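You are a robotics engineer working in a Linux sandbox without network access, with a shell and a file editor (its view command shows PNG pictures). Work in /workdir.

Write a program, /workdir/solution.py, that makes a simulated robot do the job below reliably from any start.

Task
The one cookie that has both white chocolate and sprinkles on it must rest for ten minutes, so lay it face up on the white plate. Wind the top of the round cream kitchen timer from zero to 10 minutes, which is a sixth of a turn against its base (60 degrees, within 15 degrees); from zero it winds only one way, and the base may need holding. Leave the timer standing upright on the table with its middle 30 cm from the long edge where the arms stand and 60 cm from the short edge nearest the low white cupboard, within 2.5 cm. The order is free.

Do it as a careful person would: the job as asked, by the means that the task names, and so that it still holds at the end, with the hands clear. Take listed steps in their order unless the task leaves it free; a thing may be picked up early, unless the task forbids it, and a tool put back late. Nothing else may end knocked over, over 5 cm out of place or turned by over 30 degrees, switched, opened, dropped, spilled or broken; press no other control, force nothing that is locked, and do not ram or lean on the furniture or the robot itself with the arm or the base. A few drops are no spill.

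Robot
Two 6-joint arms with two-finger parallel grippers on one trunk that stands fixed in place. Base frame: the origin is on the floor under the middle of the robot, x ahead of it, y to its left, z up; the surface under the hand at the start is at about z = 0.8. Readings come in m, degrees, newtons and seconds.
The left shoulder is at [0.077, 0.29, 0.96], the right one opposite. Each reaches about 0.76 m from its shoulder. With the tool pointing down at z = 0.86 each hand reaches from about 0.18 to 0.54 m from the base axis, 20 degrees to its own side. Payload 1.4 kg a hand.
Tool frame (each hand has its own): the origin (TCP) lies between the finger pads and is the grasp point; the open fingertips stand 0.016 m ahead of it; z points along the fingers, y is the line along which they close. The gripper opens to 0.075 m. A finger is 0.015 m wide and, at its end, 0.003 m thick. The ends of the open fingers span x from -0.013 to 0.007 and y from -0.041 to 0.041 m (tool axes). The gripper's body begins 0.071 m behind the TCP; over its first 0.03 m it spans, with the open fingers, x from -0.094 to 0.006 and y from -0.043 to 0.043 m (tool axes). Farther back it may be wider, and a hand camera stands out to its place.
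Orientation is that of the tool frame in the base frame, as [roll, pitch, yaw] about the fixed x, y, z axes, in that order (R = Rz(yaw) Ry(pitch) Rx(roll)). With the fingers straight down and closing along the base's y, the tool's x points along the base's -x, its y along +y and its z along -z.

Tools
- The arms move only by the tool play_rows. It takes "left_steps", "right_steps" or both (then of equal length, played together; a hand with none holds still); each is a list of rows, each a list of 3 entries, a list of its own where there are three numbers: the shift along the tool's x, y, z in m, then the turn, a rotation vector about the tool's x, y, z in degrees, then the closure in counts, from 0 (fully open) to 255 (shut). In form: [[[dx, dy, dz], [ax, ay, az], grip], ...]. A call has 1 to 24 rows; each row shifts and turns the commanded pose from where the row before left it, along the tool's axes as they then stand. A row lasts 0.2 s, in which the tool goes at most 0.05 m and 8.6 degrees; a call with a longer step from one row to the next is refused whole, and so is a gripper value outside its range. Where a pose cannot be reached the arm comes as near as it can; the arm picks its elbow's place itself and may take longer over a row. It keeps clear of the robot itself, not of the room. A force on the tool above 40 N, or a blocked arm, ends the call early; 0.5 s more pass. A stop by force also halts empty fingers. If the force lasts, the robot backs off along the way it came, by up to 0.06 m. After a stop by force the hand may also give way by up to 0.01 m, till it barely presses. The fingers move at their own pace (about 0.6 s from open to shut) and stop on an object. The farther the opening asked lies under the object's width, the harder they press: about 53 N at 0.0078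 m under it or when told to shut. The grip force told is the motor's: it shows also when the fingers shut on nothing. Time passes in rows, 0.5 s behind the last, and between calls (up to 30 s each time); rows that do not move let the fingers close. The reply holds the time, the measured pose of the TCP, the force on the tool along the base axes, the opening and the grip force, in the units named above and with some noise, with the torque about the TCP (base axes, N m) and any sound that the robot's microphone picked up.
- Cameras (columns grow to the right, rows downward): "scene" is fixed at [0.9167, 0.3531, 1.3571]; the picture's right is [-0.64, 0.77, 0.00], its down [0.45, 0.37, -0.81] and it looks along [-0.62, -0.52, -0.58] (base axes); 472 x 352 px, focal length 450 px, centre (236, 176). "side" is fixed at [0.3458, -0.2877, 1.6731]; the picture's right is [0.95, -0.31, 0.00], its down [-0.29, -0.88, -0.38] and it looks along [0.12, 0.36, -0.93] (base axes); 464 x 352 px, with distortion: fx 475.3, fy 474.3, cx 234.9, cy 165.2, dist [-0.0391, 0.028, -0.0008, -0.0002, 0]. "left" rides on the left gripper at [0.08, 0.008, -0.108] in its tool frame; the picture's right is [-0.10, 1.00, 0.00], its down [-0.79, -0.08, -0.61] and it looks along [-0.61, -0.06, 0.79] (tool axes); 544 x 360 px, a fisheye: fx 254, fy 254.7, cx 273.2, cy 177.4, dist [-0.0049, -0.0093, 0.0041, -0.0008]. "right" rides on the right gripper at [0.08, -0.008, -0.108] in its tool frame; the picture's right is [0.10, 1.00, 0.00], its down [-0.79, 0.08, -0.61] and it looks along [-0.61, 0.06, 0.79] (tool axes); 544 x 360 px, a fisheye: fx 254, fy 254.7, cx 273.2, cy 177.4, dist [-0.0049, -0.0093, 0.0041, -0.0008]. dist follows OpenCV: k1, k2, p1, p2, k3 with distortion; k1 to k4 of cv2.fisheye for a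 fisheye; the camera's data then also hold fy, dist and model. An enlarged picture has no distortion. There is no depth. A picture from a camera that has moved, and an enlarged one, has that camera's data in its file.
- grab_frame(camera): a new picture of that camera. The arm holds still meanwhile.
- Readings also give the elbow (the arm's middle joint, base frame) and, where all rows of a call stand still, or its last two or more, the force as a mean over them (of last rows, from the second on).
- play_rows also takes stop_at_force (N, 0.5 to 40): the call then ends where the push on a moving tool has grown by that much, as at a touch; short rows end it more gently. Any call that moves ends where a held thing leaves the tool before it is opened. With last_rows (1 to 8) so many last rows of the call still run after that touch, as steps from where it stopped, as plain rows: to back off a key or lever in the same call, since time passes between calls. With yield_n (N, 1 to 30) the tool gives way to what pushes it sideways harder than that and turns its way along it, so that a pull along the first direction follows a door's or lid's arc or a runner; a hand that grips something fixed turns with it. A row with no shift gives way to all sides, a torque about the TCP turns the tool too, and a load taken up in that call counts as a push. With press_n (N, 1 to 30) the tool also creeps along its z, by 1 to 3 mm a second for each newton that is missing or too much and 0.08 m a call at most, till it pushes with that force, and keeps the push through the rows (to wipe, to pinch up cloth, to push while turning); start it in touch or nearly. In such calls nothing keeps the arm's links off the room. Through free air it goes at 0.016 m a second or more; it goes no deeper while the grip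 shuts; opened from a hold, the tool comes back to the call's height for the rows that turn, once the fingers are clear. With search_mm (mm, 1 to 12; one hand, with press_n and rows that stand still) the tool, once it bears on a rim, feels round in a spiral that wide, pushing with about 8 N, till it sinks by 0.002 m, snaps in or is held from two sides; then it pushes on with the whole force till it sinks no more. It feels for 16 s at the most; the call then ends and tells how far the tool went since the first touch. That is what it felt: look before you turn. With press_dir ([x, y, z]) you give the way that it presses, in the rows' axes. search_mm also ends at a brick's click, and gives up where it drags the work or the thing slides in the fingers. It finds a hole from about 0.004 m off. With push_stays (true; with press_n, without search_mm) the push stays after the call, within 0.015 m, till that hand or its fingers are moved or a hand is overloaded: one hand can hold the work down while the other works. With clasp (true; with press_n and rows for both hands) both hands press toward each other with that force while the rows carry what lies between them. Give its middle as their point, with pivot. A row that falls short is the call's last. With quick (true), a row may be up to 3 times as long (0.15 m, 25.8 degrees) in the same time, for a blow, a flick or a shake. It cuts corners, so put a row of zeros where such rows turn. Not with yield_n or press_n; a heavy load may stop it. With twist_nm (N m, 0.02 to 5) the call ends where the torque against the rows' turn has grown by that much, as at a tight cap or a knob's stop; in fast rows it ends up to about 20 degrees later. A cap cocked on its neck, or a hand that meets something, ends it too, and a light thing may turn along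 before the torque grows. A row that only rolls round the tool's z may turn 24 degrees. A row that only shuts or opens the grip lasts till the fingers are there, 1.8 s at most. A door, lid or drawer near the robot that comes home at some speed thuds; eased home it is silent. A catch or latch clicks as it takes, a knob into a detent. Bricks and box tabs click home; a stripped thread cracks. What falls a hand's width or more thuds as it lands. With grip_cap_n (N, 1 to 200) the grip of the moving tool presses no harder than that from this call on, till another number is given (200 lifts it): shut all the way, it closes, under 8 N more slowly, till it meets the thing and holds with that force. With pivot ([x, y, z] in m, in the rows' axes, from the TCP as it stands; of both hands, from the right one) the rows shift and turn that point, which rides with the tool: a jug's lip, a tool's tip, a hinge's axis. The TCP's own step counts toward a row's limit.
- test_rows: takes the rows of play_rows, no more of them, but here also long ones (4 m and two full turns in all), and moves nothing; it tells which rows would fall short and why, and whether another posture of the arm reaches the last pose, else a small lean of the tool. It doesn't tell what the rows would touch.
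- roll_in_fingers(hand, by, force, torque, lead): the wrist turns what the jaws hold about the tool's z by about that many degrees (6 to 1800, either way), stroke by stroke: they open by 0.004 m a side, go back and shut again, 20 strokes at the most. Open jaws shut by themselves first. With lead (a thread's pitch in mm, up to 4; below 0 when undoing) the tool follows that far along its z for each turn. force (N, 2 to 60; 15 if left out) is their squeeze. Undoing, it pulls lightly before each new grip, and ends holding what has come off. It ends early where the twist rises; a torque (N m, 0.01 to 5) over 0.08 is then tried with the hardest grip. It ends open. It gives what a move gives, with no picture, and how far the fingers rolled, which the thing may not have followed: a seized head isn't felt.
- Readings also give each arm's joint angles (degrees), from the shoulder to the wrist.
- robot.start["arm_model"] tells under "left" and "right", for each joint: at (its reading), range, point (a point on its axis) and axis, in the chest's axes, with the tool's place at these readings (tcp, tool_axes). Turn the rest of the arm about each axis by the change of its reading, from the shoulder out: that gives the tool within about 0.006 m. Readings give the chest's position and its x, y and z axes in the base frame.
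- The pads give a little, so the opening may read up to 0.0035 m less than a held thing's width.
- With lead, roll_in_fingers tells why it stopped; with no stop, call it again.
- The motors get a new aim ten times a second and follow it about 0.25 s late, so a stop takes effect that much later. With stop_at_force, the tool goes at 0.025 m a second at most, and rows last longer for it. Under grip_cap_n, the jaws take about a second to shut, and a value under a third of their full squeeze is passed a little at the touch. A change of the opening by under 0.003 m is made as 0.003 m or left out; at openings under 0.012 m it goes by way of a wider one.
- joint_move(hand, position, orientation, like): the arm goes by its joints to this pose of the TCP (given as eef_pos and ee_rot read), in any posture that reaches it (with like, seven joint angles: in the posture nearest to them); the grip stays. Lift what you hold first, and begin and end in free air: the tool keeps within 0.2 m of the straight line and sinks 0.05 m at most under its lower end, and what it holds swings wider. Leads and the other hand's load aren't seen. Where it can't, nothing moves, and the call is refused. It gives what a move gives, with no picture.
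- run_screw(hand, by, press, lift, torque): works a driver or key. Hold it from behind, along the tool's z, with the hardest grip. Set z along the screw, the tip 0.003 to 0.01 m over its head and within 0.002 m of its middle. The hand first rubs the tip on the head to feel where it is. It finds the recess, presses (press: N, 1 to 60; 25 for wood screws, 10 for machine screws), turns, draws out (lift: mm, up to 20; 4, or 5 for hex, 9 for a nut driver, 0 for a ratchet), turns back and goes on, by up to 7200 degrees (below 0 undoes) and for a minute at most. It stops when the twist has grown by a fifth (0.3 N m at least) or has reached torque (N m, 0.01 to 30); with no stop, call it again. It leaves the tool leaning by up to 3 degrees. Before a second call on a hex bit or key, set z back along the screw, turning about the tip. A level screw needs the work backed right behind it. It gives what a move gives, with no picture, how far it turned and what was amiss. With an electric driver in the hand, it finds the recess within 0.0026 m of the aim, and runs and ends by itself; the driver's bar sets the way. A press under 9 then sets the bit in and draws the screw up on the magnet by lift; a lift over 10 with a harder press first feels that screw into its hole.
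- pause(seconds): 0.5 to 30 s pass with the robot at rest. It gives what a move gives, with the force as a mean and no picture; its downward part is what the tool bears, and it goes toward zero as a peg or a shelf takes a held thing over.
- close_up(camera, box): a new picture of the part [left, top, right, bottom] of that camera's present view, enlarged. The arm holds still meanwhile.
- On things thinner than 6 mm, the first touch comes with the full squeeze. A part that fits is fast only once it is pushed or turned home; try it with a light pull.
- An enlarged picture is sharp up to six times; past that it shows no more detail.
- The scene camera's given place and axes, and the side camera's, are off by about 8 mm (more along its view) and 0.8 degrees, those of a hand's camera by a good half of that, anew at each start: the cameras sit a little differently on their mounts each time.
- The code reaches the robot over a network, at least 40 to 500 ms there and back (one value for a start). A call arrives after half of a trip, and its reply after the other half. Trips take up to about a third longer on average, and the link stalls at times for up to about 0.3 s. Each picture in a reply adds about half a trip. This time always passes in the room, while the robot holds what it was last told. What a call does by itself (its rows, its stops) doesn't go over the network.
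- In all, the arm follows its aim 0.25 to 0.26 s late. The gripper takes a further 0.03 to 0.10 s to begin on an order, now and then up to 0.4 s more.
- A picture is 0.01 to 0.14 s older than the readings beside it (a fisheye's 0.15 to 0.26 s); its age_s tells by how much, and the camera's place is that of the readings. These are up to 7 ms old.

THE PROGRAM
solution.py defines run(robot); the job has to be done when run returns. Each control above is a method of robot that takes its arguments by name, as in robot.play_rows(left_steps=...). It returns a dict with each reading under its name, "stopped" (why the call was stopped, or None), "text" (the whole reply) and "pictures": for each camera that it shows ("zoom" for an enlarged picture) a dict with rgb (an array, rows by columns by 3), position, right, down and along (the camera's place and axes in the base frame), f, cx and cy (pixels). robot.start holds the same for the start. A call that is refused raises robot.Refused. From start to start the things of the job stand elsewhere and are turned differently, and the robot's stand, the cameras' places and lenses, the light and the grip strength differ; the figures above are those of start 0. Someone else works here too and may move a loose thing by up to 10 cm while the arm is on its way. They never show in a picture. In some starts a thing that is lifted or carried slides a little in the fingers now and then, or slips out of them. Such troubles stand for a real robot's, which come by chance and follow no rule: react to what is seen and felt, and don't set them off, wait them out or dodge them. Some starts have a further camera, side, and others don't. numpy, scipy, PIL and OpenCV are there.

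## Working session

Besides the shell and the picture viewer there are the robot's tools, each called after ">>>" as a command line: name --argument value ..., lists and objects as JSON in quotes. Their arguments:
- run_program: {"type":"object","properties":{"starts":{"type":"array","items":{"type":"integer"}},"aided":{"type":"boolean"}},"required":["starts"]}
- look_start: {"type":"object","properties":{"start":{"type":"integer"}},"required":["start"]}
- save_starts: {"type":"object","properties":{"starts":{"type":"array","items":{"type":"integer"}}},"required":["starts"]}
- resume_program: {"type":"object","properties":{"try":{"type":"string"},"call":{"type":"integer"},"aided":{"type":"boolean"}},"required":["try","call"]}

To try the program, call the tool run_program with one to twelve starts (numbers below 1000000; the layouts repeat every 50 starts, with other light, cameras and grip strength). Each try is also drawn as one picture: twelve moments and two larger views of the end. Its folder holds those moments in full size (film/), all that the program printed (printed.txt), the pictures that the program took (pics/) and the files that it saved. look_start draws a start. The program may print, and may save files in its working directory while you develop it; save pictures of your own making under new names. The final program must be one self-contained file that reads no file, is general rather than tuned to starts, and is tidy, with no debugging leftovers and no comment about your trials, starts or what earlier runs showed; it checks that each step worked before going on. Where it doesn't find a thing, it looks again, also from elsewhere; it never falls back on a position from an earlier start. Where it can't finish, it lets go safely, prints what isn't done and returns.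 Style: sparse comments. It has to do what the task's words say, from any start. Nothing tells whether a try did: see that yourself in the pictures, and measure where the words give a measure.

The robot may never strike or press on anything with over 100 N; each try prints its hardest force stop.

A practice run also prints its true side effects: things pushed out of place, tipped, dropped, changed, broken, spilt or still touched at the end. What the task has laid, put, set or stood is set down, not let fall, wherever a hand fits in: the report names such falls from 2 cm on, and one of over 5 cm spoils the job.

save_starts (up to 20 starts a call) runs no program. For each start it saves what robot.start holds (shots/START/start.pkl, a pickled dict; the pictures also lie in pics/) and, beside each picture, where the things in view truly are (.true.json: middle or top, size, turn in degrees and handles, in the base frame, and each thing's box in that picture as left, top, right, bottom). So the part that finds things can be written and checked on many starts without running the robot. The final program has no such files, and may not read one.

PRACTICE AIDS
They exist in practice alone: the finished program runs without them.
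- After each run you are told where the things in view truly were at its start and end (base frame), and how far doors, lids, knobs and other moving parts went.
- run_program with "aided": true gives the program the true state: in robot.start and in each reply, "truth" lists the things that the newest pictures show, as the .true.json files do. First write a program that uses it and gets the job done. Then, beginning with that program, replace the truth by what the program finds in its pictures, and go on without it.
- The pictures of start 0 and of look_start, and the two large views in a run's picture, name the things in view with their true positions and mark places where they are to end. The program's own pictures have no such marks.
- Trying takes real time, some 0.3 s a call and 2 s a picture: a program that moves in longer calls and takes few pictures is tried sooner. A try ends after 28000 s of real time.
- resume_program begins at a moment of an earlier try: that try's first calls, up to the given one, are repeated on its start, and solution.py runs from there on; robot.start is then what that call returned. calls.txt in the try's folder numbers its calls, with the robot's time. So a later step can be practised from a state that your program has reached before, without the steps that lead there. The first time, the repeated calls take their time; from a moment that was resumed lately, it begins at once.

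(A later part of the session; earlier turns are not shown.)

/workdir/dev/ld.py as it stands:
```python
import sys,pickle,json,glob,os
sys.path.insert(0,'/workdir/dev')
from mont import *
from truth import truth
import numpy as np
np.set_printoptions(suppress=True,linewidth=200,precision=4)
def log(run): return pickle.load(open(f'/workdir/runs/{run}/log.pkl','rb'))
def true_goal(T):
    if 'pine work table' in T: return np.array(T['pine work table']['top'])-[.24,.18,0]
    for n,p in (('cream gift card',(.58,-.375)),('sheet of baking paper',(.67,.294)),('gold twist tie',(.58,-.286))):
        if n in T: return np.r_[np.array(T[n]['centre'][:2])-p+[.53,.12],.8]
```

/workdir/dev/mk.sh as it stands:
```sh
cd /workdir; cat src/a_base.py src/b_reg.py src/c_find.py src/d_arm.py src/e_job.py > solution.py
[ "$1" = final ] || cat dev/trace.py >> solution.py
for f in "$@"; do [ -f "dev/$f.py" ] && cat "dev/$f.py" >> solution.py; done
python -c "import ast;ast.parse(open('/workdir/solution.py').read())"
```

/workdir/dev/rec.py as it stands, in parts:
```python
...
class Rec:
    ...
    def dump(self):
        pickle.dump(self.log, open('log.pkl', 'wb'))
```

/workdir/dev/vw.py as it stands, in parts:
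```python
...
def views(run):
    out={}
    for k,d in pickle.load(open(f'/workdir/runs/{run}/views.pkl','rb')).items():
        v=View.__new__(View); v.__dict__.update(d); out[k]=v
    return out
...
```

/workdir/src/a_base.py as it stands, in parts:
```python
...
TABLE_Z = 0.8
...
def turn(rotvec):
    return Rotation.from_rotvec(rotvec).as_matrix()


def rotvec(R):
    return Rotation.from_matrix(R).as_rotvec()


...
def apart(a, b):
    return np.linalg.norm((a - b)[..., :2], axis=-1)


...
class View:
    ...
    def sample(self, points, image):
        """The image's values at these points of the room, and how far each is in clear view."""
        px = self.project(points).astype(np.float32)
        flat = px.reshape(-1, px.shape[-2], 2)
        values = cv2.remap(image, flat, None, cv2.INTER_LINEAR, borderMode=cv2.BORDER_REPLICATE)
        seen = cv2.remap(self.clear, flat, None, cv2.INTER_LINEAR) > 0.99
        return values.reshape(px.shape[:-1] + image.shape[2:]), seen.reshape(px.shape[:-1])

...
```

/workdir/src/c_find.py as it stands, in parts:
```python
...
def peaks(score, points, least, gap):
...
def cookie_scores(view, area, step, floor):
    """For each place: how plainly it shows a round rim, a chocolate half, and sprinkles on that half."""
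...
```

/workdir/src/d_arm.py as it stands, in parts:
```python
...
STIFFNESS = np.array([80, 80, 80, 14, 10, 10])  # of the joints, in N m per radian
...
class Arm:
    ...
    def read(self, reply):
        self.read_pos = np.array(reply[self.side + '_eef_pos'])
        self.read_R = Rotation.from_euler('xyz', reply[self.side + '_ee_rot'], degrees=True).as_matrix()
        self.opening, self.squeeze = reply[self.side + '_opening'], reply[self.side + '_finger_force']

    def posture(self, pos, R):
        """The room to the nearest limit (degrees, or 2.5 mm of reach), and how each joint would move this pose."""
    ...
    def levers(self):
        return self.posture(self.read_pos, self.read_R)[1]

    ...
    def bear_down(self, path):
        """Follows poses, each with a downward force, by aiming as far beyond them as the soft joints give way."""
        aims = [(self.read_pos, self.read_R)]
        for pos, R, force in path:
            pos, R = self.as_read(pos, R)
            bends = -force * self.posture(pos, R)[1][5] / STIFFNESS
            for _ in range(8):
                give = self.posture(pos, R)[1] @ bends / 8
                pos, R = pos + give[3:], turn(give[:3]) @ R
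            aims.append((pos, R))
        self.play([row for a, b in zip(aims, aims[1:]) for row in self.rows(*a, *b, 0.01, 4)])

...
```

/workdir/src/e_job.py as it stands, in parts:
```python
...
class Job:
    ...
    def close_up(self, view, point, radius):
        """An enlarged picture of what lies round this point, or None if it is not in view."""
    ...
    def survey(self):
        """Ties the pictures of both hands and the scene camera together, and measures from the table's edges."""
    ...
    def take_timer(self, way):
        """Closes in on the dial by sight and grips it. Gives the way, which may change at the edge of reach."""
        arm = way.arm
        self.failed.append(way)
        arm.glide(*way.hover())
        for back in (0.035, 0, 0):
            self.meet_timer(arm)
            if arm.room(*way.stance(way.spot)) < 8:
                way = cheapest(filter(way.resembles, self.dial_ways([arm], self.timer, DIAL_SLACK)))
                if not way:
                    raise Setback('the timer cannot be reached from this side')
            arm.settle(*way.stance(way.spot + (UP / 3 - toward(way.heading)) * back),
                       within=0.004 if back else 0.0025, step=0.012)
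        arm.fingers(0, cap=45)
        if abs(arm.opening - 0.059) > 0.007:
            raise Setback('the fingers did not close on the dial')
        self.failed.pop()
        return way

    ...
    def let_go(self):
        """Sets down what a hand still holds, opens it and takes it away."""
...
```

```bash
cd /workdir && sed -n 27,31p runs/063_start212/trace.txt | cut -c1-150; python - <<'E'
exec(open('dev/vw.py').read())
run='063_start212'
V=views(run); L=log(run)
ims=[lab(cv2.resize(V[6].rgb,None,fx=1.5,fy=1.5),'scene')]+[lab(cv2.resize(L[k][2]['pictures']['zoom']['rgb'],(ims0:=V[6].rgb.shape[0]*3//2,)*2),'z%d'%k) for k in (28,)]
cv2.imwrite('view/a.png',np.hstack(ims)[...,::-1])
L=log('063_start176')
for k in (231,232,233):
    n,kw,r=L[k]; print(k,n,len(kw.get('left_steps',[])),r['stopped'],r['time_s'],r['left_eef_pos'],r['left_ee_rot'],r['left_wrist_force'],r['left_wrist_torque'],r['left_joint angles'])
print(L[0][2]['arm_model']['left']['range'])
E
```

```text
 28  31.2   find_cookie(V6) -> [700.0, 217.5, 800.0]
 28  31.2     sight_cookie(V6, [700.0, 219.5, 800.0], 0.300) -> [700.0, 217.5, 800.0]
 29  31.2   park(left)
 29  31.2   park(right)
 29  31.2 carry_timer() !! Setback('the timer is no longer where it was')
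231 play_rows 4 None 362.4 [0.5817, 0.1109, 0.858] [176.8, 53.8, -141.3] [-3.6, 2.1, 0.1] [0.05, -0.09, 0.02] [30.8, 56.6, 0.0, 57.4, 44.5, 140.7, 60.8]
232 play_rows 24 stopped in row 24 (left hand): the arm was blocked; the commanded pose is now the measured one 368.3 [0.586, 0.1144, 0.854] [178.3, 53.8, 170.2] [-1.4, 0.7, 2.4] [-0.25, -0.37, 0.03] [22.3, 37.7, 0.0, 98.8, -9.4, 101.8, 7.5]
233 pause 0 None 369.9 [0.5859, 0.1143, 0.854] [178.4, 53.8, 170.2] [-0.2, 0.0, 0.4] [-0.03, -0.04, 0.07] [22.3, 37.7, 0.0, 98.8, -9.4, 101.7, 7.5]
[[-148.0, 173.0], [-88.0, 118.0], [0.0, 0.0], [2.0, 175.0], [-88.0, 88.0], [2.0, 178.0], [-118.0, 118.0]]
```

View /workdir/view/a.png

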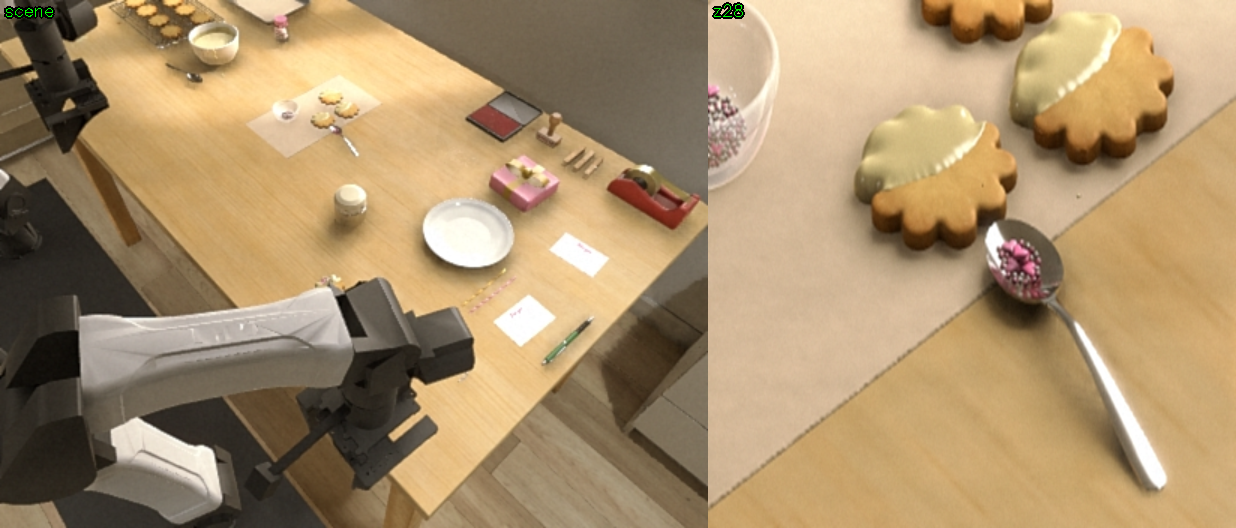

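```bash
cd /workdir && cat > dev/t_bd.py <<'E'
exec(open('dev/vw.py').read())
import re
out=[]
for f in sorted(sum((glob.glob(f'runs/{p}*/trace.txt') for p in sys.argv[1:]),[])):
    run=f.split('/')[1]; L=None
    for l in open(f):
        m=re.match(r'\s*(\d+)\s+\S+\s+bear_down.*?R\(h(\S+) t(\S+)',l)
        if not m: continue
        L=L or log(run); k=int(m[1]); r=L[k-1][2]
        pose=lambda r:(np.array(r['left_eef_pos']),Rotation.from_euler('xyz',r['left_ee_rot'],degrees=True).as_matrix())
        p,R=pose(r)
        for sh,tw,_ in L[k][1]['left_steps']: p=p+R@sh; R=R@turn(np.radians(tw))
        q,Q=pose(L[k][2]); n=len(L[k][1]['left_steps'])+(len(L[k+1][1].get('left_steps',[])))
        out.append((round(np.linalg.norm(p-q)*1000),round(math.degrees(np.linalg.norm(rotvec(R@Q.T)))),round(float(m[3])),n,run[9:],'STOP' if L[k][2]['stopped'] else round(L[k][2]['left_wrist_force'][2])))
out.sort(); print(out[:3]); print(out[len(out)//2]); print(out[-12:])
E
python dev/t_bd.py 055 056 057 063
```

```text
[(53, 9, 22, 33, '74', 14), (54, 9, 22, 33, '67', 14), (57, 10, 21, 35, '61', 11)]
(67, 11, 22, 35, '63', 13)
[(81, 13, 30, 39, '115', 16), (81, 13, 30, 39, '165', 15), (83, 13, 30, 39, '75', 15), (83, 14, 30, 39, '88', 15), (84, 13, 30, 39, '89', 14), (85, 14, 30, 39, '72', 15), (86, 14, 34, 39, '105', 15), (88, 14, 34, 39, '76', 15), (91, 15, 34, 41, '212', 14), (92, 15, 34, 41, '62', 15), (92, 15, 34, 41, '77', 14), (122, 21, 54, 24, '176', 'STOP')]
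```

```bash
cd /workdir && python - <<'E'
p='src/d_arm.py'; s=open(p).read()
s=s.replace('''            bends = -force * self.posture(pos, R)[1][5] / STIFFNESS
''','''            levers = self.posture(pos, R)[1]
            bends = -force * levers[5] / STIFFNESS
            bends /= max(np.linalg.norm(levers[3:] @ bends) / 0.085, 1)  # farther off, the arm counts as blocked
''')
open(p,'w').write(s)
p='src/e_job.py'; s=open(p).read()
s=s.replace('self.failed.pop()','self.failed.clear()')
open(p,'w').write(s)
E
cat > dev/neg.py <<'E'

def run(robot):
    job = Job(robot); job.let_go(); job.survey(); out = []
    g = job.goal
    for view in job.views():
        points, rim, topping = cookie_scores(view, job.area, 0.002, TABLE_Z + 0.002)
        guesses = peaks(np.minimum(rim * 0.7, topping), points, 0.05, 0.03)[:3]
        for extra in ([0.12, 0.097, 0], [0.135, 0.14, 0], [0.083, 0.207, 0]):
            if all(apart(g + extra, q) > 0.025 for q in guesses): guesses.append(g + extra)
        out.append((view.__dict__, None))
        for guess in guesses:
            if view.sample(guess[None, None], view.clear)[1].all():
                z = job.close_up(view, guess, 0.06)
                if z: out.append((z.__dict__, guess))
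    pickle.dump((g, job.area, out), open('neg.pkl', 'wb'))
E
sh dev/mk.sh neg
```

```text
(no output)
```

>>> run_program --starts '[212,209,101,173,178,152,105,78,35,88,71,65]'

```text
start 212: the program crashed; ended at 2 s after 1 calls; force stops 0; side effects: none; picture: runs/064_start212/film.png
truly, at the start (base frame, m): sprinkled dipped cookie middle [0.424, -0.104, 0.804], turned -99.0 degrees; side plate middle [0.695, -0.188, 0.81], turned 89.0 degrees; dial middle [0.568, 0.002, 0.848], turned to 0.0 degrees (shut 0.0, open 355.0); kitchen timer middle [0.568, 0.002, 0.817], turned -54.0 degrees; pine work table top [0.82, 0.3, 0.8], turned -90.0 degrees; bent silver twist tie middle [0.477, -0.337, 0.801]; small glass bowl of sprinkles middle [0.663, 0.327, 0.815], turned -90.0 degrees; small steel spoon middle [0.706, 0.174, 0.805], turned -102.0 degrees
truly, at the end (base frame, m): sprinkled dipped cookie middle [0.424, -0.104, 0.804], turned -99.0 degrees; side plate middle [0.695, -0.188, 0.81], turned 89.0 degrees; dial middle [0.568, 0.002, 0.848], turned to 0.0 degrees (shut 0.0, open 355.0); kitchen timer middle [0.568, 0.002, 0.817], turned -54.0 degrees; pine work table top [0.82, 0.3, 0.8], turned -90.0 degrees; bent silver twist tie middle [0.477, -0.337, 0.801]
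truly, parts that move: dial turns from 0 (shut) to 355 (open) degrees: 0 at the start, 0 to 0 on the way, 0 at the end
Traceback (most recent call last):
  File "solution.py", line 1267, in run
    job = Job(robot); job.let_go(); job.survey(); out = []
                      ~~~~~~~~~~^^
  File "solution.py", line 1168, in let_go
    arm.park()
    ~~~~~~~~^^
  File "solution.py", line 1244, in g
    r = f(*a, **k); LINES[at] += ('' if r is None else ' -> ' + _s(r)) + (' ' + post(*a) if post else ''); return r
  File "solution.py", line 654, in park
    self.move(home, tool_axes(0, 0))
    ~~~~~~~~~^^^^^^^^^^^^^^^^^^^^^^^
  File "solution.py", line 1244, in g
    r = f(*a, **k); LINES[at] += ('' if r is None else ' -> ' + _s(r)) + (' ' + post(*a) if post else ''); return r
                                                                                ~~~~^^^^
  File "solution.py", line 1250, in <lambda>
    _pose = lambda a, *_: '@ %s o%.1f/%.1f f%s' % (_s(a.pose()), a.opening * 1000, a.squeeze, LOG[-1][2].get(a.side + '_wrist_force'))
                                                                                              ~~~^^^^
IndexError: list index out of range

start 209: the program crashed; ended at 2 s after 1 calls; force stops 0; side effects: none; picture: runs/064_start209/film.png
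truly, at the start (base frame, m): sprinkled dipped cookie middle [0.493, -0.162, 0.804], turned -55.0 degrees; side plate middle [0.664, -0.114, 0.81], turned 78.0 degrees; dial middle [0.53, 0.126, 0.848], turned to 0.0 degrees (shut 0.0, open 355.0); kitchen timer middle [0.53, 0.126, 0.817], turned -107.0 degrees; pine work table top [0.82, 0.35, 0.8], turned -90.0 degrees; bent silver twist tie middle [0.477, -0.287, 0.801]; pen middle [0.65, -0.4, 0.805], turned -2.0 degrees; cream gift card middle [0.63, -0.325, 0.8], turned -4.0 degrees
truly, at the end (base frame, m): sprinkled dipped cookie middle [0.493, -0.162, 0.804], turned -55.0 degrees; side plate middle [0.664, -0.114, 0.81], turned 78.0 degrees; dial middle [0.53, 0.126, 0.848], turned to 0.0 degrees (shut 0.0, open 355.0); kitchen timer middle [0.53, 0.126, 0.817], turned -107.0 degrees; pine work table top [0.82, 0.35, 0.8], turned -90.0 degrees; bent silver twist tie middle [0.477, -0.287, 0.801]; pen middle [0.65, -0.4, 0.805], turned -2.0 degrees; cream gift card middle [0.63, -0.325, 0.8], turned -4.0 degrees
truly, parts that move: dial turns from 0 (shut) to 355 (open) degrees: 0 at the start, 0 to 0 on the way, 0 at the end
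Traceback (most recent call last):
  File "solution.py", line 1267, in run
    job = Job(robot); job.let_go(); job.survey(); out = []
                      ~~~~~~~~~~^^
  File "solution.py", line 1168, in let_go
    arm.park()
    ~~~~~~~~^^
  File "solution.py", line 1244, in g
    r = f(*a, **k); LINES[at] += ('' if r is None else ' -> ' + _s(r)) + (' ' + post(*a) if post else ''); return r
  File "solution.py", line 654, in park
    self.move(home, tool_axes(0, 0))
    ~~~~~~~~~^^^^^^^^^^^^^^^^^^^^^^^
  File "solution.py", line 1244, in g
    r = f(*a, **k); LINES[at] += ('' if r is None else ' -> ' + _s(r)) + (' ' + post(*a) if post else ''); return r
                                                                                ~~~~^^^^
  File "solution.py", line 1250, in <lambda>
    _pose = lambda a, *_: '@ %s o%.1f/%.1f f%s' % (_s(a.pose()), a.opening * 1000, a.squeeze, LOG[-1][2].get(a.side + '_wrist_force'))
                                                                                              ~~~^^^^
IndexError: list index out of range

start 101: the program crashed; ended at 2 s after 1 calls; force stops 0; side effects: none; picture: runs/064_start101/film.png
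truly, at the start (base frame, m): sprinkled dipped cookie middle [0.372, -0.178, 0.804], turned 147.0 degrees; side plate middle [0.624, -0.167, 0.81], turned 115.0 degrees; dial middle [0.533, 0.002, 0.848], turned to 0.0 degrees (shut 0.0, open 355.0); kitchen timer middle [0.533, 0.002, 0.817], turned -66.0 degrees; pine work table top [0.77, 0.3, 0.8], turned -90.0 degrees; bent silver twist tie middle [0.427, -0.337, 0.801]; gold twist tie middle [0.58, -0.286, 0.801]; pink twist tie middle [0.58, -0.307, 0.801]; small steel spoon middle [0.656, 0.174, 0.805], turned -102.0 degrees; small glass bowl of sprinkles middle [0.613, 0.327, 0.815], turned -90.0 degrees; cream gift card middle [0.58, -0.375, 0.8], turned -4.0 degrees; near right dipped cookie middle [0.665, 0.26, 0.804], turned -90.0 degrees; sheet of baking paper middle [0.67, 0.294, 0.8], its own corners [[0.527, 0.373, 0.8], [0.528, 0.214, 0.8], [0.813, 0.215, 0.8], [0.812, 0.374, 0.8]], 100% lying open
truly, at the end (base frame, m): sprinkled dipped cookie middle [0.372, -0.178, 0.804], turned 147.0 degrees; side plate middle [0.624, -0.167, 0.81], turned 115.0 degrees; dial middle [0.533, 0.002, 0.848], turned to 0.0 degrees (shut 0.0, open 355.0); kitchen timer middle [0.533, 0.002, 0.817], turned -66.0 degrees; pine work table top [0.77, 0.3, 0.8], turned -90.0 degrees; bent silver twist tie middle [0.427, -0.337, 0.801]; gold twist tie middle [0.58, -0.286, 0.801]; pink twist tie middle [0.58, -0.307, 0.801]; cream gift card middle [0.58, -0.375, 0.8], turned -4.0 degrees; stirring spoon middle [0.525, 0.63, 0.807], turned -82.0 degrees; small glass bowl of sprinkles middle [0.613, 0.327, 0.815], turned -90.0 degrees
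truly, parts that move: dial turns from 0 (shut) to 355 (open) degrees: 0 at the start, 0 to 0 on the way, 0 at the end
Traceback (most recent call last):
  File "solution.py", line 1267, in run
    job = Job(robot); job.let_go(); job.survey(); out = []
                      ~~~~~~~~~~^^
  File "solution.py", line 1168, in let_go
    arm.park()
    ~~~~~~~~^^
  File "solution.py", line 1244, in g
    r = f(*a, **k); LINES[at] += ('' if r is None else ' -> ' + _s(r)) + (' ' + post(*a) if post else ''); return r
  File "solution.py", line 654, in park
    self.move(home, tool_axes(0, 0))
    ~~~~~~~~~^^^^^^^^^^^^^^^^^^^^^^^
  File "solution.py", line 1244, in g
    r = f(*a, **k); LINES[at] += ('' if r is None else ' -> ' + _s(r)) + (' ' + post(*a) if post else ''); return r
                                                                                ~~~~^^^^
  File "solution.py", line 1250, in <lambda>
    _pose = lambda a, *_: '@ %s o%.1f/%.1f f%s' % (_s(a.pose()), a.opening * 1000, a.squeeze, LOG[-1][2].get(a.side + '_wrist_force'))
                                                                                              ~~~^^^^
IndexError: list index out of range

start 173: the program crashed; ended at 2 s after 1 calls; force stops 0; side effects: none; picture: runs/064_start173/film.png
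truly, at the start (base frame, m): sprinkled dipped cookie middle [0.495, -0.137, 0.804], turned 52.0 degrees; side plate middle [0.653, -0.106, 0.81], turned -96.0 degrees; dial middle [0.493, 0.106, 0.848], turned to 0.0 degrees (shut 0.0, open 355.0); kitchen timer middle [0.493, 0.106, 0.817], turned -76.0 degrees; pine work table top [0.77, 0.35, 0.8], turned -90.0 degrees; bent silver twist tie middle [0.427, -0.287, 0.801]; pen middle [0.6, -0.4, 0.805], turned -2.0 degrees; cream gift card middle [0.58, -0.325, 0.8], turned -4.0 degrees; small steel spoon middle [0.656, 0.224, 0.805], turned -102.0 degrees; small glass bowl of sprinkles middle [0.613, 0.377, 0.815], turned -90.0 degrees; pink twist tie middle [0.58, -0.257, 0.801]; gold twist tie middle [0.58, -0.236, 0.801]; near right dipped cookie middle [0.665, 0.31, 0.804], turned -90.0 degrees
truly, at the end (base frame, m): sprinkled dipped cookie middle [0.495, -0.137, 0.804], turned 52.0 degrees; side plate middle [0.653, -0.106, 0.81], turned -96.0 degrees; dial middle [0.493, 0.106, 0.848], turned to 0.0 degrees (shut 0.0, open 355.0); kitchen timer middle [0.493, 0.106, 0.817], turned -76.0 degrees; pine work table top [0.77, 0.35, 0.8], turned -90.0 degrees; bent silver twist tie middle [0.427, -0.287, 0.801]; pen middle [0.6, -0.4, 0.805], turned -2.0 degrees; cream gift card middle [0.58, -0.325, 0.8], turned -4.0 degrees; small glass bowl of sprinkles middle [0.613, 0.377, 0.815], turned -90.0 degrees; pink twist tie middle [0.58, -0.257, 0.801]; gold twist tie middle [0.58, -0.236, 0.801]
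truly, parts that move: dial turns from 0 (shut) to 355 (open) degrees: 0 at the start, 0 to 0 on the way, 0 at the end
Traceback (most recent call last):
  File "solution.py", line 1267, in run
    job = Job(robot); job.let_go(); job.survey(); out = []
                      ~~~~~~~~~~^^
  File "solution.py", line 1168, in let_go
    arm.park()
    ~~~~~~~~^^
  File "solution.py", line 1244, in g
    r = f(*a, **k); LINES[at] += ('' if r is None else ' -> ' + _s(r)) + (' ' + post(*a) if post else ''); return r
  File "solution.py", line 654, in park
    self.move(home, tool_axes(0, 0))
    ~~~~~~~~~^^^^^^^^^^^^^^^^^^^^^^^
  File "solution.py", line 1244, in g
    r = f(*a, **k); LINES[at] += ('' if r is None else ' -> ' + _s(r)) + (' ' + post(*a) if post else ''); return r
                                                                                ~~~~^^^^
  File "solution.py", line 1250, in <lambda>
    _pose = lambda a, *_: '@ %s o%.1f/%.1f f%s' % (_s(a.pose()), a.opening * 1000, a.squeeze, LOG[-1][2].get(a.side + '_wrist_force'))
                                                                                              ~~~^^^^
IndexError: list index out of range

start 178: the program crashed; ended at 2 s after 1 calls; force stops 0; side effects: none; picture: runs/064_start178/film.png
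truly, at the start (base frame, m): sprinkled dipped cookie middle [0.403, 0.0, 0.804], turned -17.0 degrees; side plate middle [0.632, -0.102, 0.81], turned -79.0 degrees; dial middle [0.486, -0.016, 0.848], turned to 0.0 degrees (shut 0.0, open 355.0); kitchen timer middle [0.486, -0.016, 0.817], turned 174.0 degrees; pine work table top [0.77, 0.35, 0.8], turned -90.0 degrees; bent silver twist tie middle [0.427, -0.287, 0.801]; gold twist tie middle [0.58, -0.236, 0.801]; small steel spoon middle [0.656, 0.224, 0.805], turned -102.0 degrees; pink twist tie middle [0.58, -0.256, 0.801]; small glass bowl of sprinkles middle [0.613, 0.377, 0.815], turned -90.0 degrees; near right dipped cookie middle [0.665, 0.31, 0.804], turned -90.0 degrees
truly, at the end (base frame, m): sprinkled dipped cookie middle [0.403, 0.0, 0.804], turned -17.0 degrees; side plate middle [0.632, -0.102, 0.81], turned -79.0 degrees; dial middle [0.486, -0.016, 0.848], turned to 0.0 degrees (shut 0.0, open 355.0); kitchen timer middle [0.486, -0.016, 0.817], turned 174.0 degrees; pine work table top [0.77, 0.35, 0.8], turned -90.0 degrees; bent silver twist tie middle [0.427, -0.287, 0.801]; gold twist tie middle [0.58, -0.236, 0.801]; pink twist tie middle [0.58, -0.256, 0.801]; small glass bowl of sprinkles middle [0.613, 0.377, 0.815], turned -90.0 degrees
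truly, parts that move: dial turns from 0 (shut) to 355 (open) degrees: 0 at the start, 0 to 0 on the way, 0 at the end
Traceback (most recent call last):
  File "solution.py", line 1267, in run
    job = Job(robot); job.let_go(); job.survey(); out = []
                      ~~~~~~~~~~^^
  File "solution.py", line 1168, in let_go
    arm.park()
    ~~~~~~~~^^
  File "solution.py", line 1244, in g
    r = f(*a, **k); LINES[at] += ('' if r is None else ' -> ' + _s(r)) + (' ' + post(*a) if post else ''); return r
  File "solution.py", line 654, in park
    self.move(home, tool_axes(0, 0))
    ~~~~~~~~~^^^^^^^^^^^^^^^^^^^^^^^
  File "solution.py", line 1244, in g
    r = f(*a, **k); LINES[at] += ('' if r is None else ' -> ' + _s(r)) + (' ' + post(*a) if post else ''); return r
                                                                                ~~~~^^^^
  File "solution.py", line 1250, in <lambda>
    _pose = lambda a, *_: '@ %s o%.1f/%.1f f%s' % (_s(a.pose()), a.opening * 1000, a.squeeze, LOG[-1][2].get(a.side + '_wrist_force'))
                                                                                              ~~~^^^^
IndexError: list index out of range

start 152: the program crashed; ended at 2 s after 1 calls; force stops 0; side effects: none; picture: runs/064_start152/film.png
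truly, at the start (base frame, m): sprinkled dipped cookie middle [0.415, 0.009, 0.804], turned 77.0 degrees; side plate middle [0.487, -0.178, 0.81], turned 167.0 degrees; dial middle [0.566, 0.016, 0.848], turned to 0.0 degrees (shut 0.0, open 355.0); kitchen timer middle [0.566, 0.016, 0.817], turned 98.0 degrees; pine work table top [0.72, 0.3, 0.8], turned -90.0 degrees; bent silver twist tie middle [0.377, -0.337, 0.801]; gold twist tie middle [0.53, -0.286, 0.801]; pink twist tie middle [0.53, -0.306, 0.801]; small steel spoon middle [0.606, 0.174, 0.805], turned -102.0 degrees; small glass bowl of sprinkles middle [0.563, 0.327, 0.815], turned -90.0 degrees; cream gift card middle [0.53, -0.375, 0.8], turned -4.0 degrees; near right dipped cookie middle [0.615, 0.26, 0.804], turned -90.0 degrees
truly, at the end (base frame, m): sprinkled dipped cookie middle [0.415, 0.009, 0.804], turned 77.0 degrees; side plate middle [0.487, -0.178, 0.81], turned 167.0 degrees; dial middle [0.566, 0.016, 0.848], turned to 0.0 degrees (shut 0.0, open 355.0); kitchen timer middle [0.566, 0.016, 0.817], turned 98.0 degrees; pine work table top [0.72, 0.3, 0.8], turned -90.0 degrees; bent silver twist tie middle [0.377, -0.337, 0.801]; gold twist tie middle [0.53, -0.286, 0.801]; stirring spoon middle [0.475, 0.63, 0.807], turned -82.0 degrees; small glass bowl of sprinkles middle [0.563, 0.327, 0.815], turned -90.0 degrees; pink twist tie middle [0.53, -0.306, 0.801]; cream gift card middle [0.53, -0.375, 0.8], turned -4.0 degrees
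truly, parts that move: dial turns from 0 (shut) to 355 (open) degrees: 0 at the start, 0 to 0 on the way, 0 at the end
Traceback (most recent call last):
  File "solution.py", line 1267, in run
    job = Job(robot); job.let_go(); job.survey(); out = []
                      ~~~~~~~~~~^^
  File "solution.py", line 1168, in let_go
    arm.park()
    ~~~~~~~~^^
  File "solution.py", line 1244, in g
    r = f(*a, **k); LINES[at] += ('' if r is None else ' -> ' + _s(r)) + (' ' + post(*a) if post else ''); return r
  File "solution.py", line 654, in park
    self.move(home, tool_axes(0, 0))
    ~~~~~~~~~^^^^^^^^^^^^^^^^^^^^^^^
  File "solution.py", line 1244, in g
    r = f(*a, **k); LINES[at] += ('' if r is None else ' -> ' + _s(r)) + (' ' + post(*a) if post else ''); return r
                                                                                ~~~~^^^^
  File "solution.py", line 1250, in <lambda>
    _pose = lambda a, *_: '@ %s o%.1f/%.1f f%s' % (_s(a.pose()), a.opening * 1000, a.squeeze, LOG[-1][2].get(a.side + '_wrist_force'))
                                                                                              ~~~^^^^
IndexError: list index out of range

start 105: the program crashed; ended at 3 s after 1 calls; force stops 0; side effects: none; picture: runs/064_start105/film.png
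truly, at the start (base frame, m): sprinkled dipped cookie middle [0.506, -0.206, 0.804], turned 90.0 degrees; side plate middle [0.68, -0.14, 0.81], turned -90.0 degrees; dial middle [0.679, 0.004, 0.848], turned to 0.0 degrees (shut 0.0, open 355.0); kitchen timer middle [0.679, 0.004, 0.817], turned -113.0 degrees; pine work table top [0.82, 0.35, 0.8], turned -90.0 degrees; bent silver twist tie middle [0.477, -0.287, 0.801]; pen middle [0.65, -0.4, 0.805], turned -2.0 degrees; cream gift card middle [0.63, -0.325, 0.8], turned -4.0 degrees
truly, at the end (base frame, m): sprinkled dipped cookie middle [0.506, -0.206, 0.804], turned 90.0 degrees; side plate middle [0.68, -0.14, 0.81], turned -90.0 degrees; dial middle [0.679, 0.004, 0.848], turned to 0.0 degrees (shut 0.0, open 355.0); kitchen timer middle [0.679, 0.004, 0.817], turned -113.0 degrees; pine work table top [0.82, 0.35, 0.8], turned -90.0 degrees; bent silver twist tie middle [0.477, -0.287, 0.801]; pen middle [0.65, -0.4, 0.805], turned -2.0 degrees; cream gift card middle [0.63, -0.325, 0.8], turned -4.0 degrees
truly, parts that move: dial turns from 0 (shut) to 355 (open) degrees: 0 at the start, 0 to 0 on the way, 0 at the end
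Traceback (most recent call last):
  File "solution.py", line 1267, in run
    job = Job(robot); job.let_go(); job.survey(); out = []
                      ~~~~~~~~~~^^
  File "solution.py", line 1168, in let_go
    arm.park()
    ~~~~~~~~^^
  File "solution.py", line 1244, in g
    r = f(*a, **k); LINES[at] += ('' if r is None else ' -> ' + _s(r)) + (' ' + post(*a) if post else ''); return r
  File "solution.py", line 654, in park
    self.move(home, tool_axes(0, 0))
    ~~~~~~~~~^^^^^^^^^^^^^^^^^^^^^^^
  File "solution.py", line 1244, in g
    r = f(*a, **k); LINES[at] += ('' if r is None else ' -> ' + _s(r)) + (' ' + post(*a) if post else ''); return r
                                                                                ~~~~^^^^
  File "solution.py", line 1250, in <lambda>
    _pose = lambda a, *_: '@ %s o%.1f/%.1f f%s' % (_s(a.pose()), a.opening * 1000, a.squeeze, LOG[-1][2].get(a.side + '_wrist_force'))
                                                                                              ~~~^^^^
IndexError: list index out of range

start 78: the program crashed; ended at 2 s after 1 calls; force stops 0; side effects: none; picture: runs/064_start78/film.png
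truly, at the start (base frame, m): sprinkled dipped cookie middle [0.403, 0.0, 0.804], turned -17.0 degrees; side plate middle [0.632, -0.102, 0.81], turned -79.0 degrees; dial middle [0.486, -0.016, 0.848], turned to 0.0 degrees (shut 0.0, open 355.0); kitchen timer middle [0.486, -0.016, 0.817], turned 174.0 degrees; pine work table top [0.77, 0.35, 0.8], turned -90.0 degrees; bent silver twist tie middle [0.427, -0.287, 0.801]; gold twist tie middle [0.58, -0.236, 0.801]; small steel spoon middle [0.656, 0.224, 0.805], turned -102.0 degrees; pink twist tie middle [0.58, -0.257, 0.801]; small glass bowl of sprinkles middle [0.613, 0.377, 0.815], turned -90.0 degrees; near right dipped cookie middle [0.665, 0.31, 0.804], turned -90.0 degrees
truly, at the end (base frame, m): sprinkled dipped cookie middle [0.403, 0.0, 0.804], turned -17.0 degrees; side plate middle [0.632, -0.102, 0.81], turned -79.0 degrees; dial middle [0.486, -0.016, 0.848], turned to 0.0 degrees (shut 0.0, open 355.0); kitchen timer middle [0.486, -0.016, 0.817], turned 174.0 degrees; pine work table top [0.77, 0.35, 0.8], turned -90.0 degrees; bent silver twist tie middle [0.427, -0.287, 0.801]; gold twist tie middle [0.58, -0.236, 0.801]; pink twist tie middle [0.58, -0.257, 0.801]; small glass bowl of sprinkles middle [0.613, 0.377, 0.815], turned -90.0 degrees
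truly, parts that move: dial turns from 0 (shut) to 355 (open) degrees: 0 at the start, 0 to 0 on the way, 0 at the end
Traceback (most recent call last):
  File "solution.py", line 1267, in run
    job = Job(robot); job.let_go(); job.survey(); out = []
                      ~~~~~~~~~~^^
  File "solution.py", line 1168, in let_go
    arm.park()
    ~~~~~~~~^^
  File "solution.py", line 1244, in g
    r = f(*a, **k); LINES[at] += ('' if r is None else ' -> ' + _s(r)) + (' ' + post(*a) if post else ''); return r
  File "solution.py", line 654, in park
    self.move(home, tool_axes(0, 0))
    ~~~~~~~~~^^^^^^^^^^^^^^^^^^^^^^^
  File "solution.py", line 1244, in g
    r = f(*a, **k); LINES[at] += ('' if r is None else ' -> ' + _s(r)) + (' ' + post(*a) if post else ''); return r
                                                                                ~~~~^^^^
  File "solution.py", line 1250, in <lambda>
    _pose = lambda a, *_: '@ %s o%.1f/%.1f f%s' % (_s(a.pose()), a.opening * 1000, a.squeeze, LOG[-1][2].get(a.side + '_wrist_force'))
                                                                                              ~~~^^^^
IndexError: list index out of range

start 35: the program crashed; ended at 2 s after 1 calls; force stops 0; side effects: none; picture: runs/064_start35/film.png
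truly, at the start (base frame, m): sprinkled dipped cookie middle [0.396, -0.161, 0.804], turned 112.0 degrees; side plate middle [0.557, -0.13, 0.81], turned 75.0 degrees; dial middle [0.436, 0.063, 0.848], turned to 0.0 degrees (shut 0.0, open 355.0); kitchen timer middle [0.436, 0.063, 0.817], turned 157.0 degrees; pine work table top [0.72, 0.3, 0.8], turned -90.0 degrees; bent silver twist tie middle [0.377, -0.337, 0.801]; gold twist tie middle [0.53, -0.286, 0.801]; pink twist tie middle [0.53, -0.307, 0.801]; cream gift card middle [0.53, -0.375, 0.8], turned -4.0 degrees; small steel spoon middle [0.606, 0.174, 0.805], turned -102.0 degrees; pen middle [0.55, -0.45, 0.805], turned -2.0 degrees; small glass bowl of sprinkles middle [0.563, 0.327, 0.815], turned -90.0 degrees; near right dipped cookie middle [0.615, 0.26, 0.804], turned -90.0 degrees; sheet of baking paper middle [0.62, 0.294, 0.8], its own corners [[0.477, 0.373, 0.8], [0.478, 0.214, 0.8], [0.763, 0.215, 0.8], [0.762, 0.374, 0.8]], 100% lying open; far right dipped cookie middle [0.68, 0.251, 0.804], turned -90.0 degrees; pink gift card middle [0.72, -0.355, 0.8], turned -86.0 degrees
truly, at the end (base frame, m): sprinkled dipped cookie middle [0.396, -0.161, 0.804], turned 112.0 degrees; side plate middle [0.557, -0.13, 0.81], turned 75.0 degrees; dial middle [0.436, 0.063, 0.848], turned to 0.0 degrees (shut 0.0, open 355.0); kitchen timer middle [0.436, 0.063, 0.817], turned 157.0 degrees; pine work table top [0.72, 0.3, 0.8], turned -90.0 degrees; bent silver twist tie middle [0.377, -0.337, 0.801]; gold twist tie middle [0.53, -0.286, 0.801]; pink twist tie middle [0.53, -0.307, 0.801]; cream gift card middle [0.53, -0.375, 0.8], turned -4.0 degrees; pen middle [0.55, -0.45, 0.805],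 turned -2.0 degrees; small glass bowl of sprinkles middle [0.563, 0.327, 0.815], turned -90.0 degrees; stirring spoon middle [0.475, 0.63, 0.807], turned -82.0 degrees; pink gift card middle [0.72, -0.355, 0.8], turned -86.0 degrees
truly, parts that move: dial turns from 0 (shut) to 355 (open) degrees: 0 at the start, 0 to 0 on the way, 0 at the end
Traceback (most recent call last):
  File "solution.py", line 1267, in run
    job = Job(robot); job.let_go(); job.survey(); out = []
                      ~~~~~~~~~~^^
  File "solution.py", line 1168, in let_go
    arm.park()
    ~~~~~~~~^^
  File "solution.py", line 1244, in g
    r = f(*a, **k); LINES[at] += ('' if r is None else ' -> ' + _s(r)) + (' ' + post(*a) if post else ''); return r
  File "solution.py", line 654, in park
    self.move(home, tool_axes(0, 0))
    ~~~~~~~~~^^^^^^^^^^^^^^^^^^^^^^^
  File "solution.py", line 1244, in g
    r = f(*a, **k); LINES[at] += ('' if r is None else ' -> ' + _s(r)) + (' ' + post(*a) if post else ''); return r
                                                                                ~~~~^^^^
  File "solution.py", line 1250, in <lambda>
    _pose = lambda a, *_: '@ %s o%.1f/%.1f f%s' % (_s(a.pose()), a.opening * 1000, a.squeeze, LOG[-1][2].get(a.side + '_wrist_force'))
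                                                                                              ~~~^^^^
IndexError: list index out of range

start 88: the program crashed; ended at 2 s after 1 calls; force stops 0; side effects: none; picture: runs/064_start88/film.png
truly, at the start (base frame, m): sprinkled dipped cookie middle [0.427, -0.117, 0.804], turned -24.0 degrees; side plate middle [0.68, -0.131, 0.81], turned -10.0 degrees; dial middle [0.568, 0.06, 0.848], turned to 0.0 degrees (shut 0.0, open 355.0); kitchen timer middle [0.568, 0.06, 0.817], turned 23.0 degrees; pine work table top [0.82, 0.35, 0.8], turned -90.0 degrees; bent silver twist tie middle [0.477, -0.287, 0.801]; pen middle [0.65, -0.4, 0.805], turned -2.0 degrees; cream gift card middle [0.63, -0.325, 0.8], turned -4.0 degrees
truly, at the end (base frame, m): sprinkled dipped cookie middle [0.427, -0.117, 0.804], turned -24.0 degrees; side plate middle [0.68, -0.131, 0.81], turned -10.0 degrees; dial middle [0.568, 0.06, 0.848], turned to 0.0 degrees (shut 0.0, open 355.0); kitchen timer middle [0.568, 0.06, 0.817], turned 23.0 degrees; pine work table top [0.82, 0.35, 0.8], turned -90.0 degrees; bent silver twist tie middle [0.477, -0.287, 0.801]; pen middle [0.65, -0.4, 0.805], turned -2.0 degrees; cream gift card middle [0.63, -0.325, 0.8], turned -4.0 degrees
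truly, parts that move: dial turns from 0 (shut) to 355 (open) degrees: 0 at the start, 0 to 0 on the way, 0 at the end
Traceback (most recent call last):
  File "solution.py", line 1267, in run
    job = Job(robot); job.let_go(); job.survey(); out = []
                      ~~~~~~~~~~^^
  File "solution.py", line 1168, in let_go
    arm.park()
    ~~~~~~~~^^
  File "solution.py", line 1244, in g
    r = f(*a, **k); LINES[at] += ('' if r is None else ' -> ' + _s(r)) + (' ' + post(*a) if post else ''); return r
  File "solution.py", line 654, in park
    self.move(home, tool_axes(0, 0))
    ~~~~~~~~~^^^^^^^^^^^^^^^^^^^^^^^
  File "solution.py", line 1244, in g
    r = f(*a, **k); LINES[at] += ('' if r is None else ' -> ' + _s(r)) + (' ' + post(*a) if post else ''); return r
                                                                                ~~~~^^^^
  File "solution.py", line 1250, in <lambda>
    _pose = lambda a, *_: '@ %s o%.1f/%.1f f%s' % (_s(a.pose()), a.opening * 1000, a.squeeze, LOG[-1][2].get(a.side + '_wrist_force'))
                                                                                              ~~~^^^^
IndexError: list index out of range

start 71: the program crashed; ended at 2 s after 1 calls; force stops 0; side effects: none; picture: runs/064_start71/film.png
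truly, at the start (base frame, m): sprinkled dipped cookie middle [0.399, -0.014, 0.804], turned 118.0 degrees; side plate middle [0.588, -0.136, 0.81], turned -70.0 degrees; dial middle [0.525, 0.035, 0.848], turned to 0.0 degrees (shut 0.0, open 355.0); kitchen timer middle [0.525, 0.035, 0.817], turned 79.0 degrees; bent silver twist tie middle [0.427, -0.337, 0.801]; gold twist tie middle [0.58, -0.286, 0.801]; pink twist tie middle [0.58, -0.307, 0.801]; cream gift card middle [0.58, -0.375, 0.8], turned -4.0 degrees; small glass bowl of sprinkles middle [0.613, 0.327, 0.815], turned -90.0 degrees; small steel spoon middle [0.656, 0.174, 0.805], turned -102.0 degrees; near right dipped cookie middle [0.665, 0.26, 0.804], turned -90.0 degrees
truly, at the end (base frame, m): sprinkled dipped cookie middle [0.399, -0.014, 0.804], turned 118.0 degrees; side plate middle [0.588, -0.136, 0.81], turned -70.0 degrees; dial middle [0.525, 0.035, 0.848], turned to 0.0 degrees (shut 0.0, open 355.0); kitchen timer middle [0.525, 0.035, 0.817], turned 79.0 degrees; bent silver twist tie middle [0.427, -0.337, 0.801]; gold twist tie middle [0.58, -0.286, 0.801]; pink twist tie middle [0.58, -0.307, 0.801]; cream gift card middle [0.58, -0.375, 0.8], turned -4.0 degrees; stirring spoon middle [0.525, 0.63, 0.807], turned -82.0 degrees; small glass bowl of sprinkles middle [0.613, 0.327, 0.815], turned -90.0 degrees
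truly, parts that move: dial turns from 0 (shut) to 355 (open) degrees: 0 at the start, 0 to 0 on the way, 0 at the end
Traceback (most recent call last):
  File "solution.py", line 1267, in run
    job = Job(robot); job.let_go(); job.survey(); out = []
                      ~~~~~~~~~~^^
  File "solution.py", line 1168, in let_go
    arm.park()
    ~~~~~~~~^^
  File "solution.py", line 1244, in g
    r = f(*a, **k); LINES[at] += ('' if r is None else ' -> ' + _s(r)) + (' ' + post(*a) if post else ''); return r
  File "solution.py", line 654, in park
    self.move(home, tool_axes(0, 0))
    ~~~~~~~~~^^^^^^^^^^^^^^^^^^^^^^^
  File "solution.py", line 1244, in g
    r = f(*a, **k); LINES[at] += ('' if r is None else ' -> ' + _s(r)) + (' ' + post(*a) if post else ''); return r
                                                                                ~~~~^^^^
  File "solution.py", line 1250, in <lambda>
    _pose = lambda a, *_: '@ %s o%.1f/%.1f f%s' % (_s(a.pose()), a.opening * 1000, a.squeeze, LOG[-1][2].get(a.side + '_wrist_force'))
                                                                                              ~~~^^^^
IndexError: list index out of range

start 65: the program crashed; ended at 2 s after 1 calls; force stops 0; side effects: none; picture: runs/064_start65/film.png
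truly, at the start (base frame, m): sprinkled dipped cookie middle [0.452, 0.041, 0.804], turned 116.0 degrees; side plate middle [0.621, -0.141, 0.81], turned 87.0 degrees; dial middle [0.55, 0.033, 0.848], turned to 0.0 degrees (shut 0.0, open 355.0); kitchen timer middle [0.55, 0.033, 0.817], turned 52.0 degrees; pine work table top [0.82, 0.35, 0.8], turned -90.0 degrees; bent silver twist tie middle [0.477, -0.287, 0.801]; gold twist tie middle [0.63, -0.236, 0.801]
truly, at the end (base frame, m): sprinkled dipped cookie middle [0.452, 0.041, 0.804], turned 116.0 degrees; side plate middle [0.621, -0.141, 0.81], turned 87.0 degrees; dial middle [0.55, 0.033, 0.848], turned to 0.0 degrees (shut 0.0, open 355.0); kitchen timer middle [0.55, 0.033, 0.817], turned 52.0 degrees; pine work table top [0.82, 0.35, 0.8], turned -90.0 degrees; bent silver twist tie middle [0.477, -0.287, 0.801]; gold twist tie middle [0.63, -0.236, 0.801]
truly, parts that move: dial turns from 0 (shut) to 355 (open) degrees: 0 at the start, 0 to 0 on the way, 0 at the end
Traceback (most recent call last):
  File "solution.py", line 1267, in run
    job = Job(robot); job.let_go(); job.survey(); out = []
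                      ~~~~~~~~~~^^
  File "solution.py", line 1168, in let_go
    arm.park()
    ~~~~~~~~^^
  File "solution.py", line 1244, in g
    r = f(*a, **k); LINES[at] += ('' if r is None else ' -> ' + _s(r)) + (' ' + post(*a) if post else ''); return r
  File "solution.py", line 654, in park
    self.move(home, tool_axes(0, 0))
    ~~~~~~~~~^^^^^^^^^^^^^^^^^^^^^^^
  File "solution.py", line 1244, in g
    r = f(*a, **k); LINES[at] += ('' if r is None else ' -> ' + _s(r)) + (' ' + post(*a) if post else ''); return r
                                                                                ~~~~^^^^
  File "solution.py", line 1250, in <lambda>
    _pose = lambda a, *_: '@ %s o%.1f/%.1f f%s' % (_s(a.pose()), a.opening * 1000, a.squeeze, LOG[-1][2].get(a.side + '_wrist_force'))
                                                                                              ~~~^^^^
IndexError: list index out of range
```

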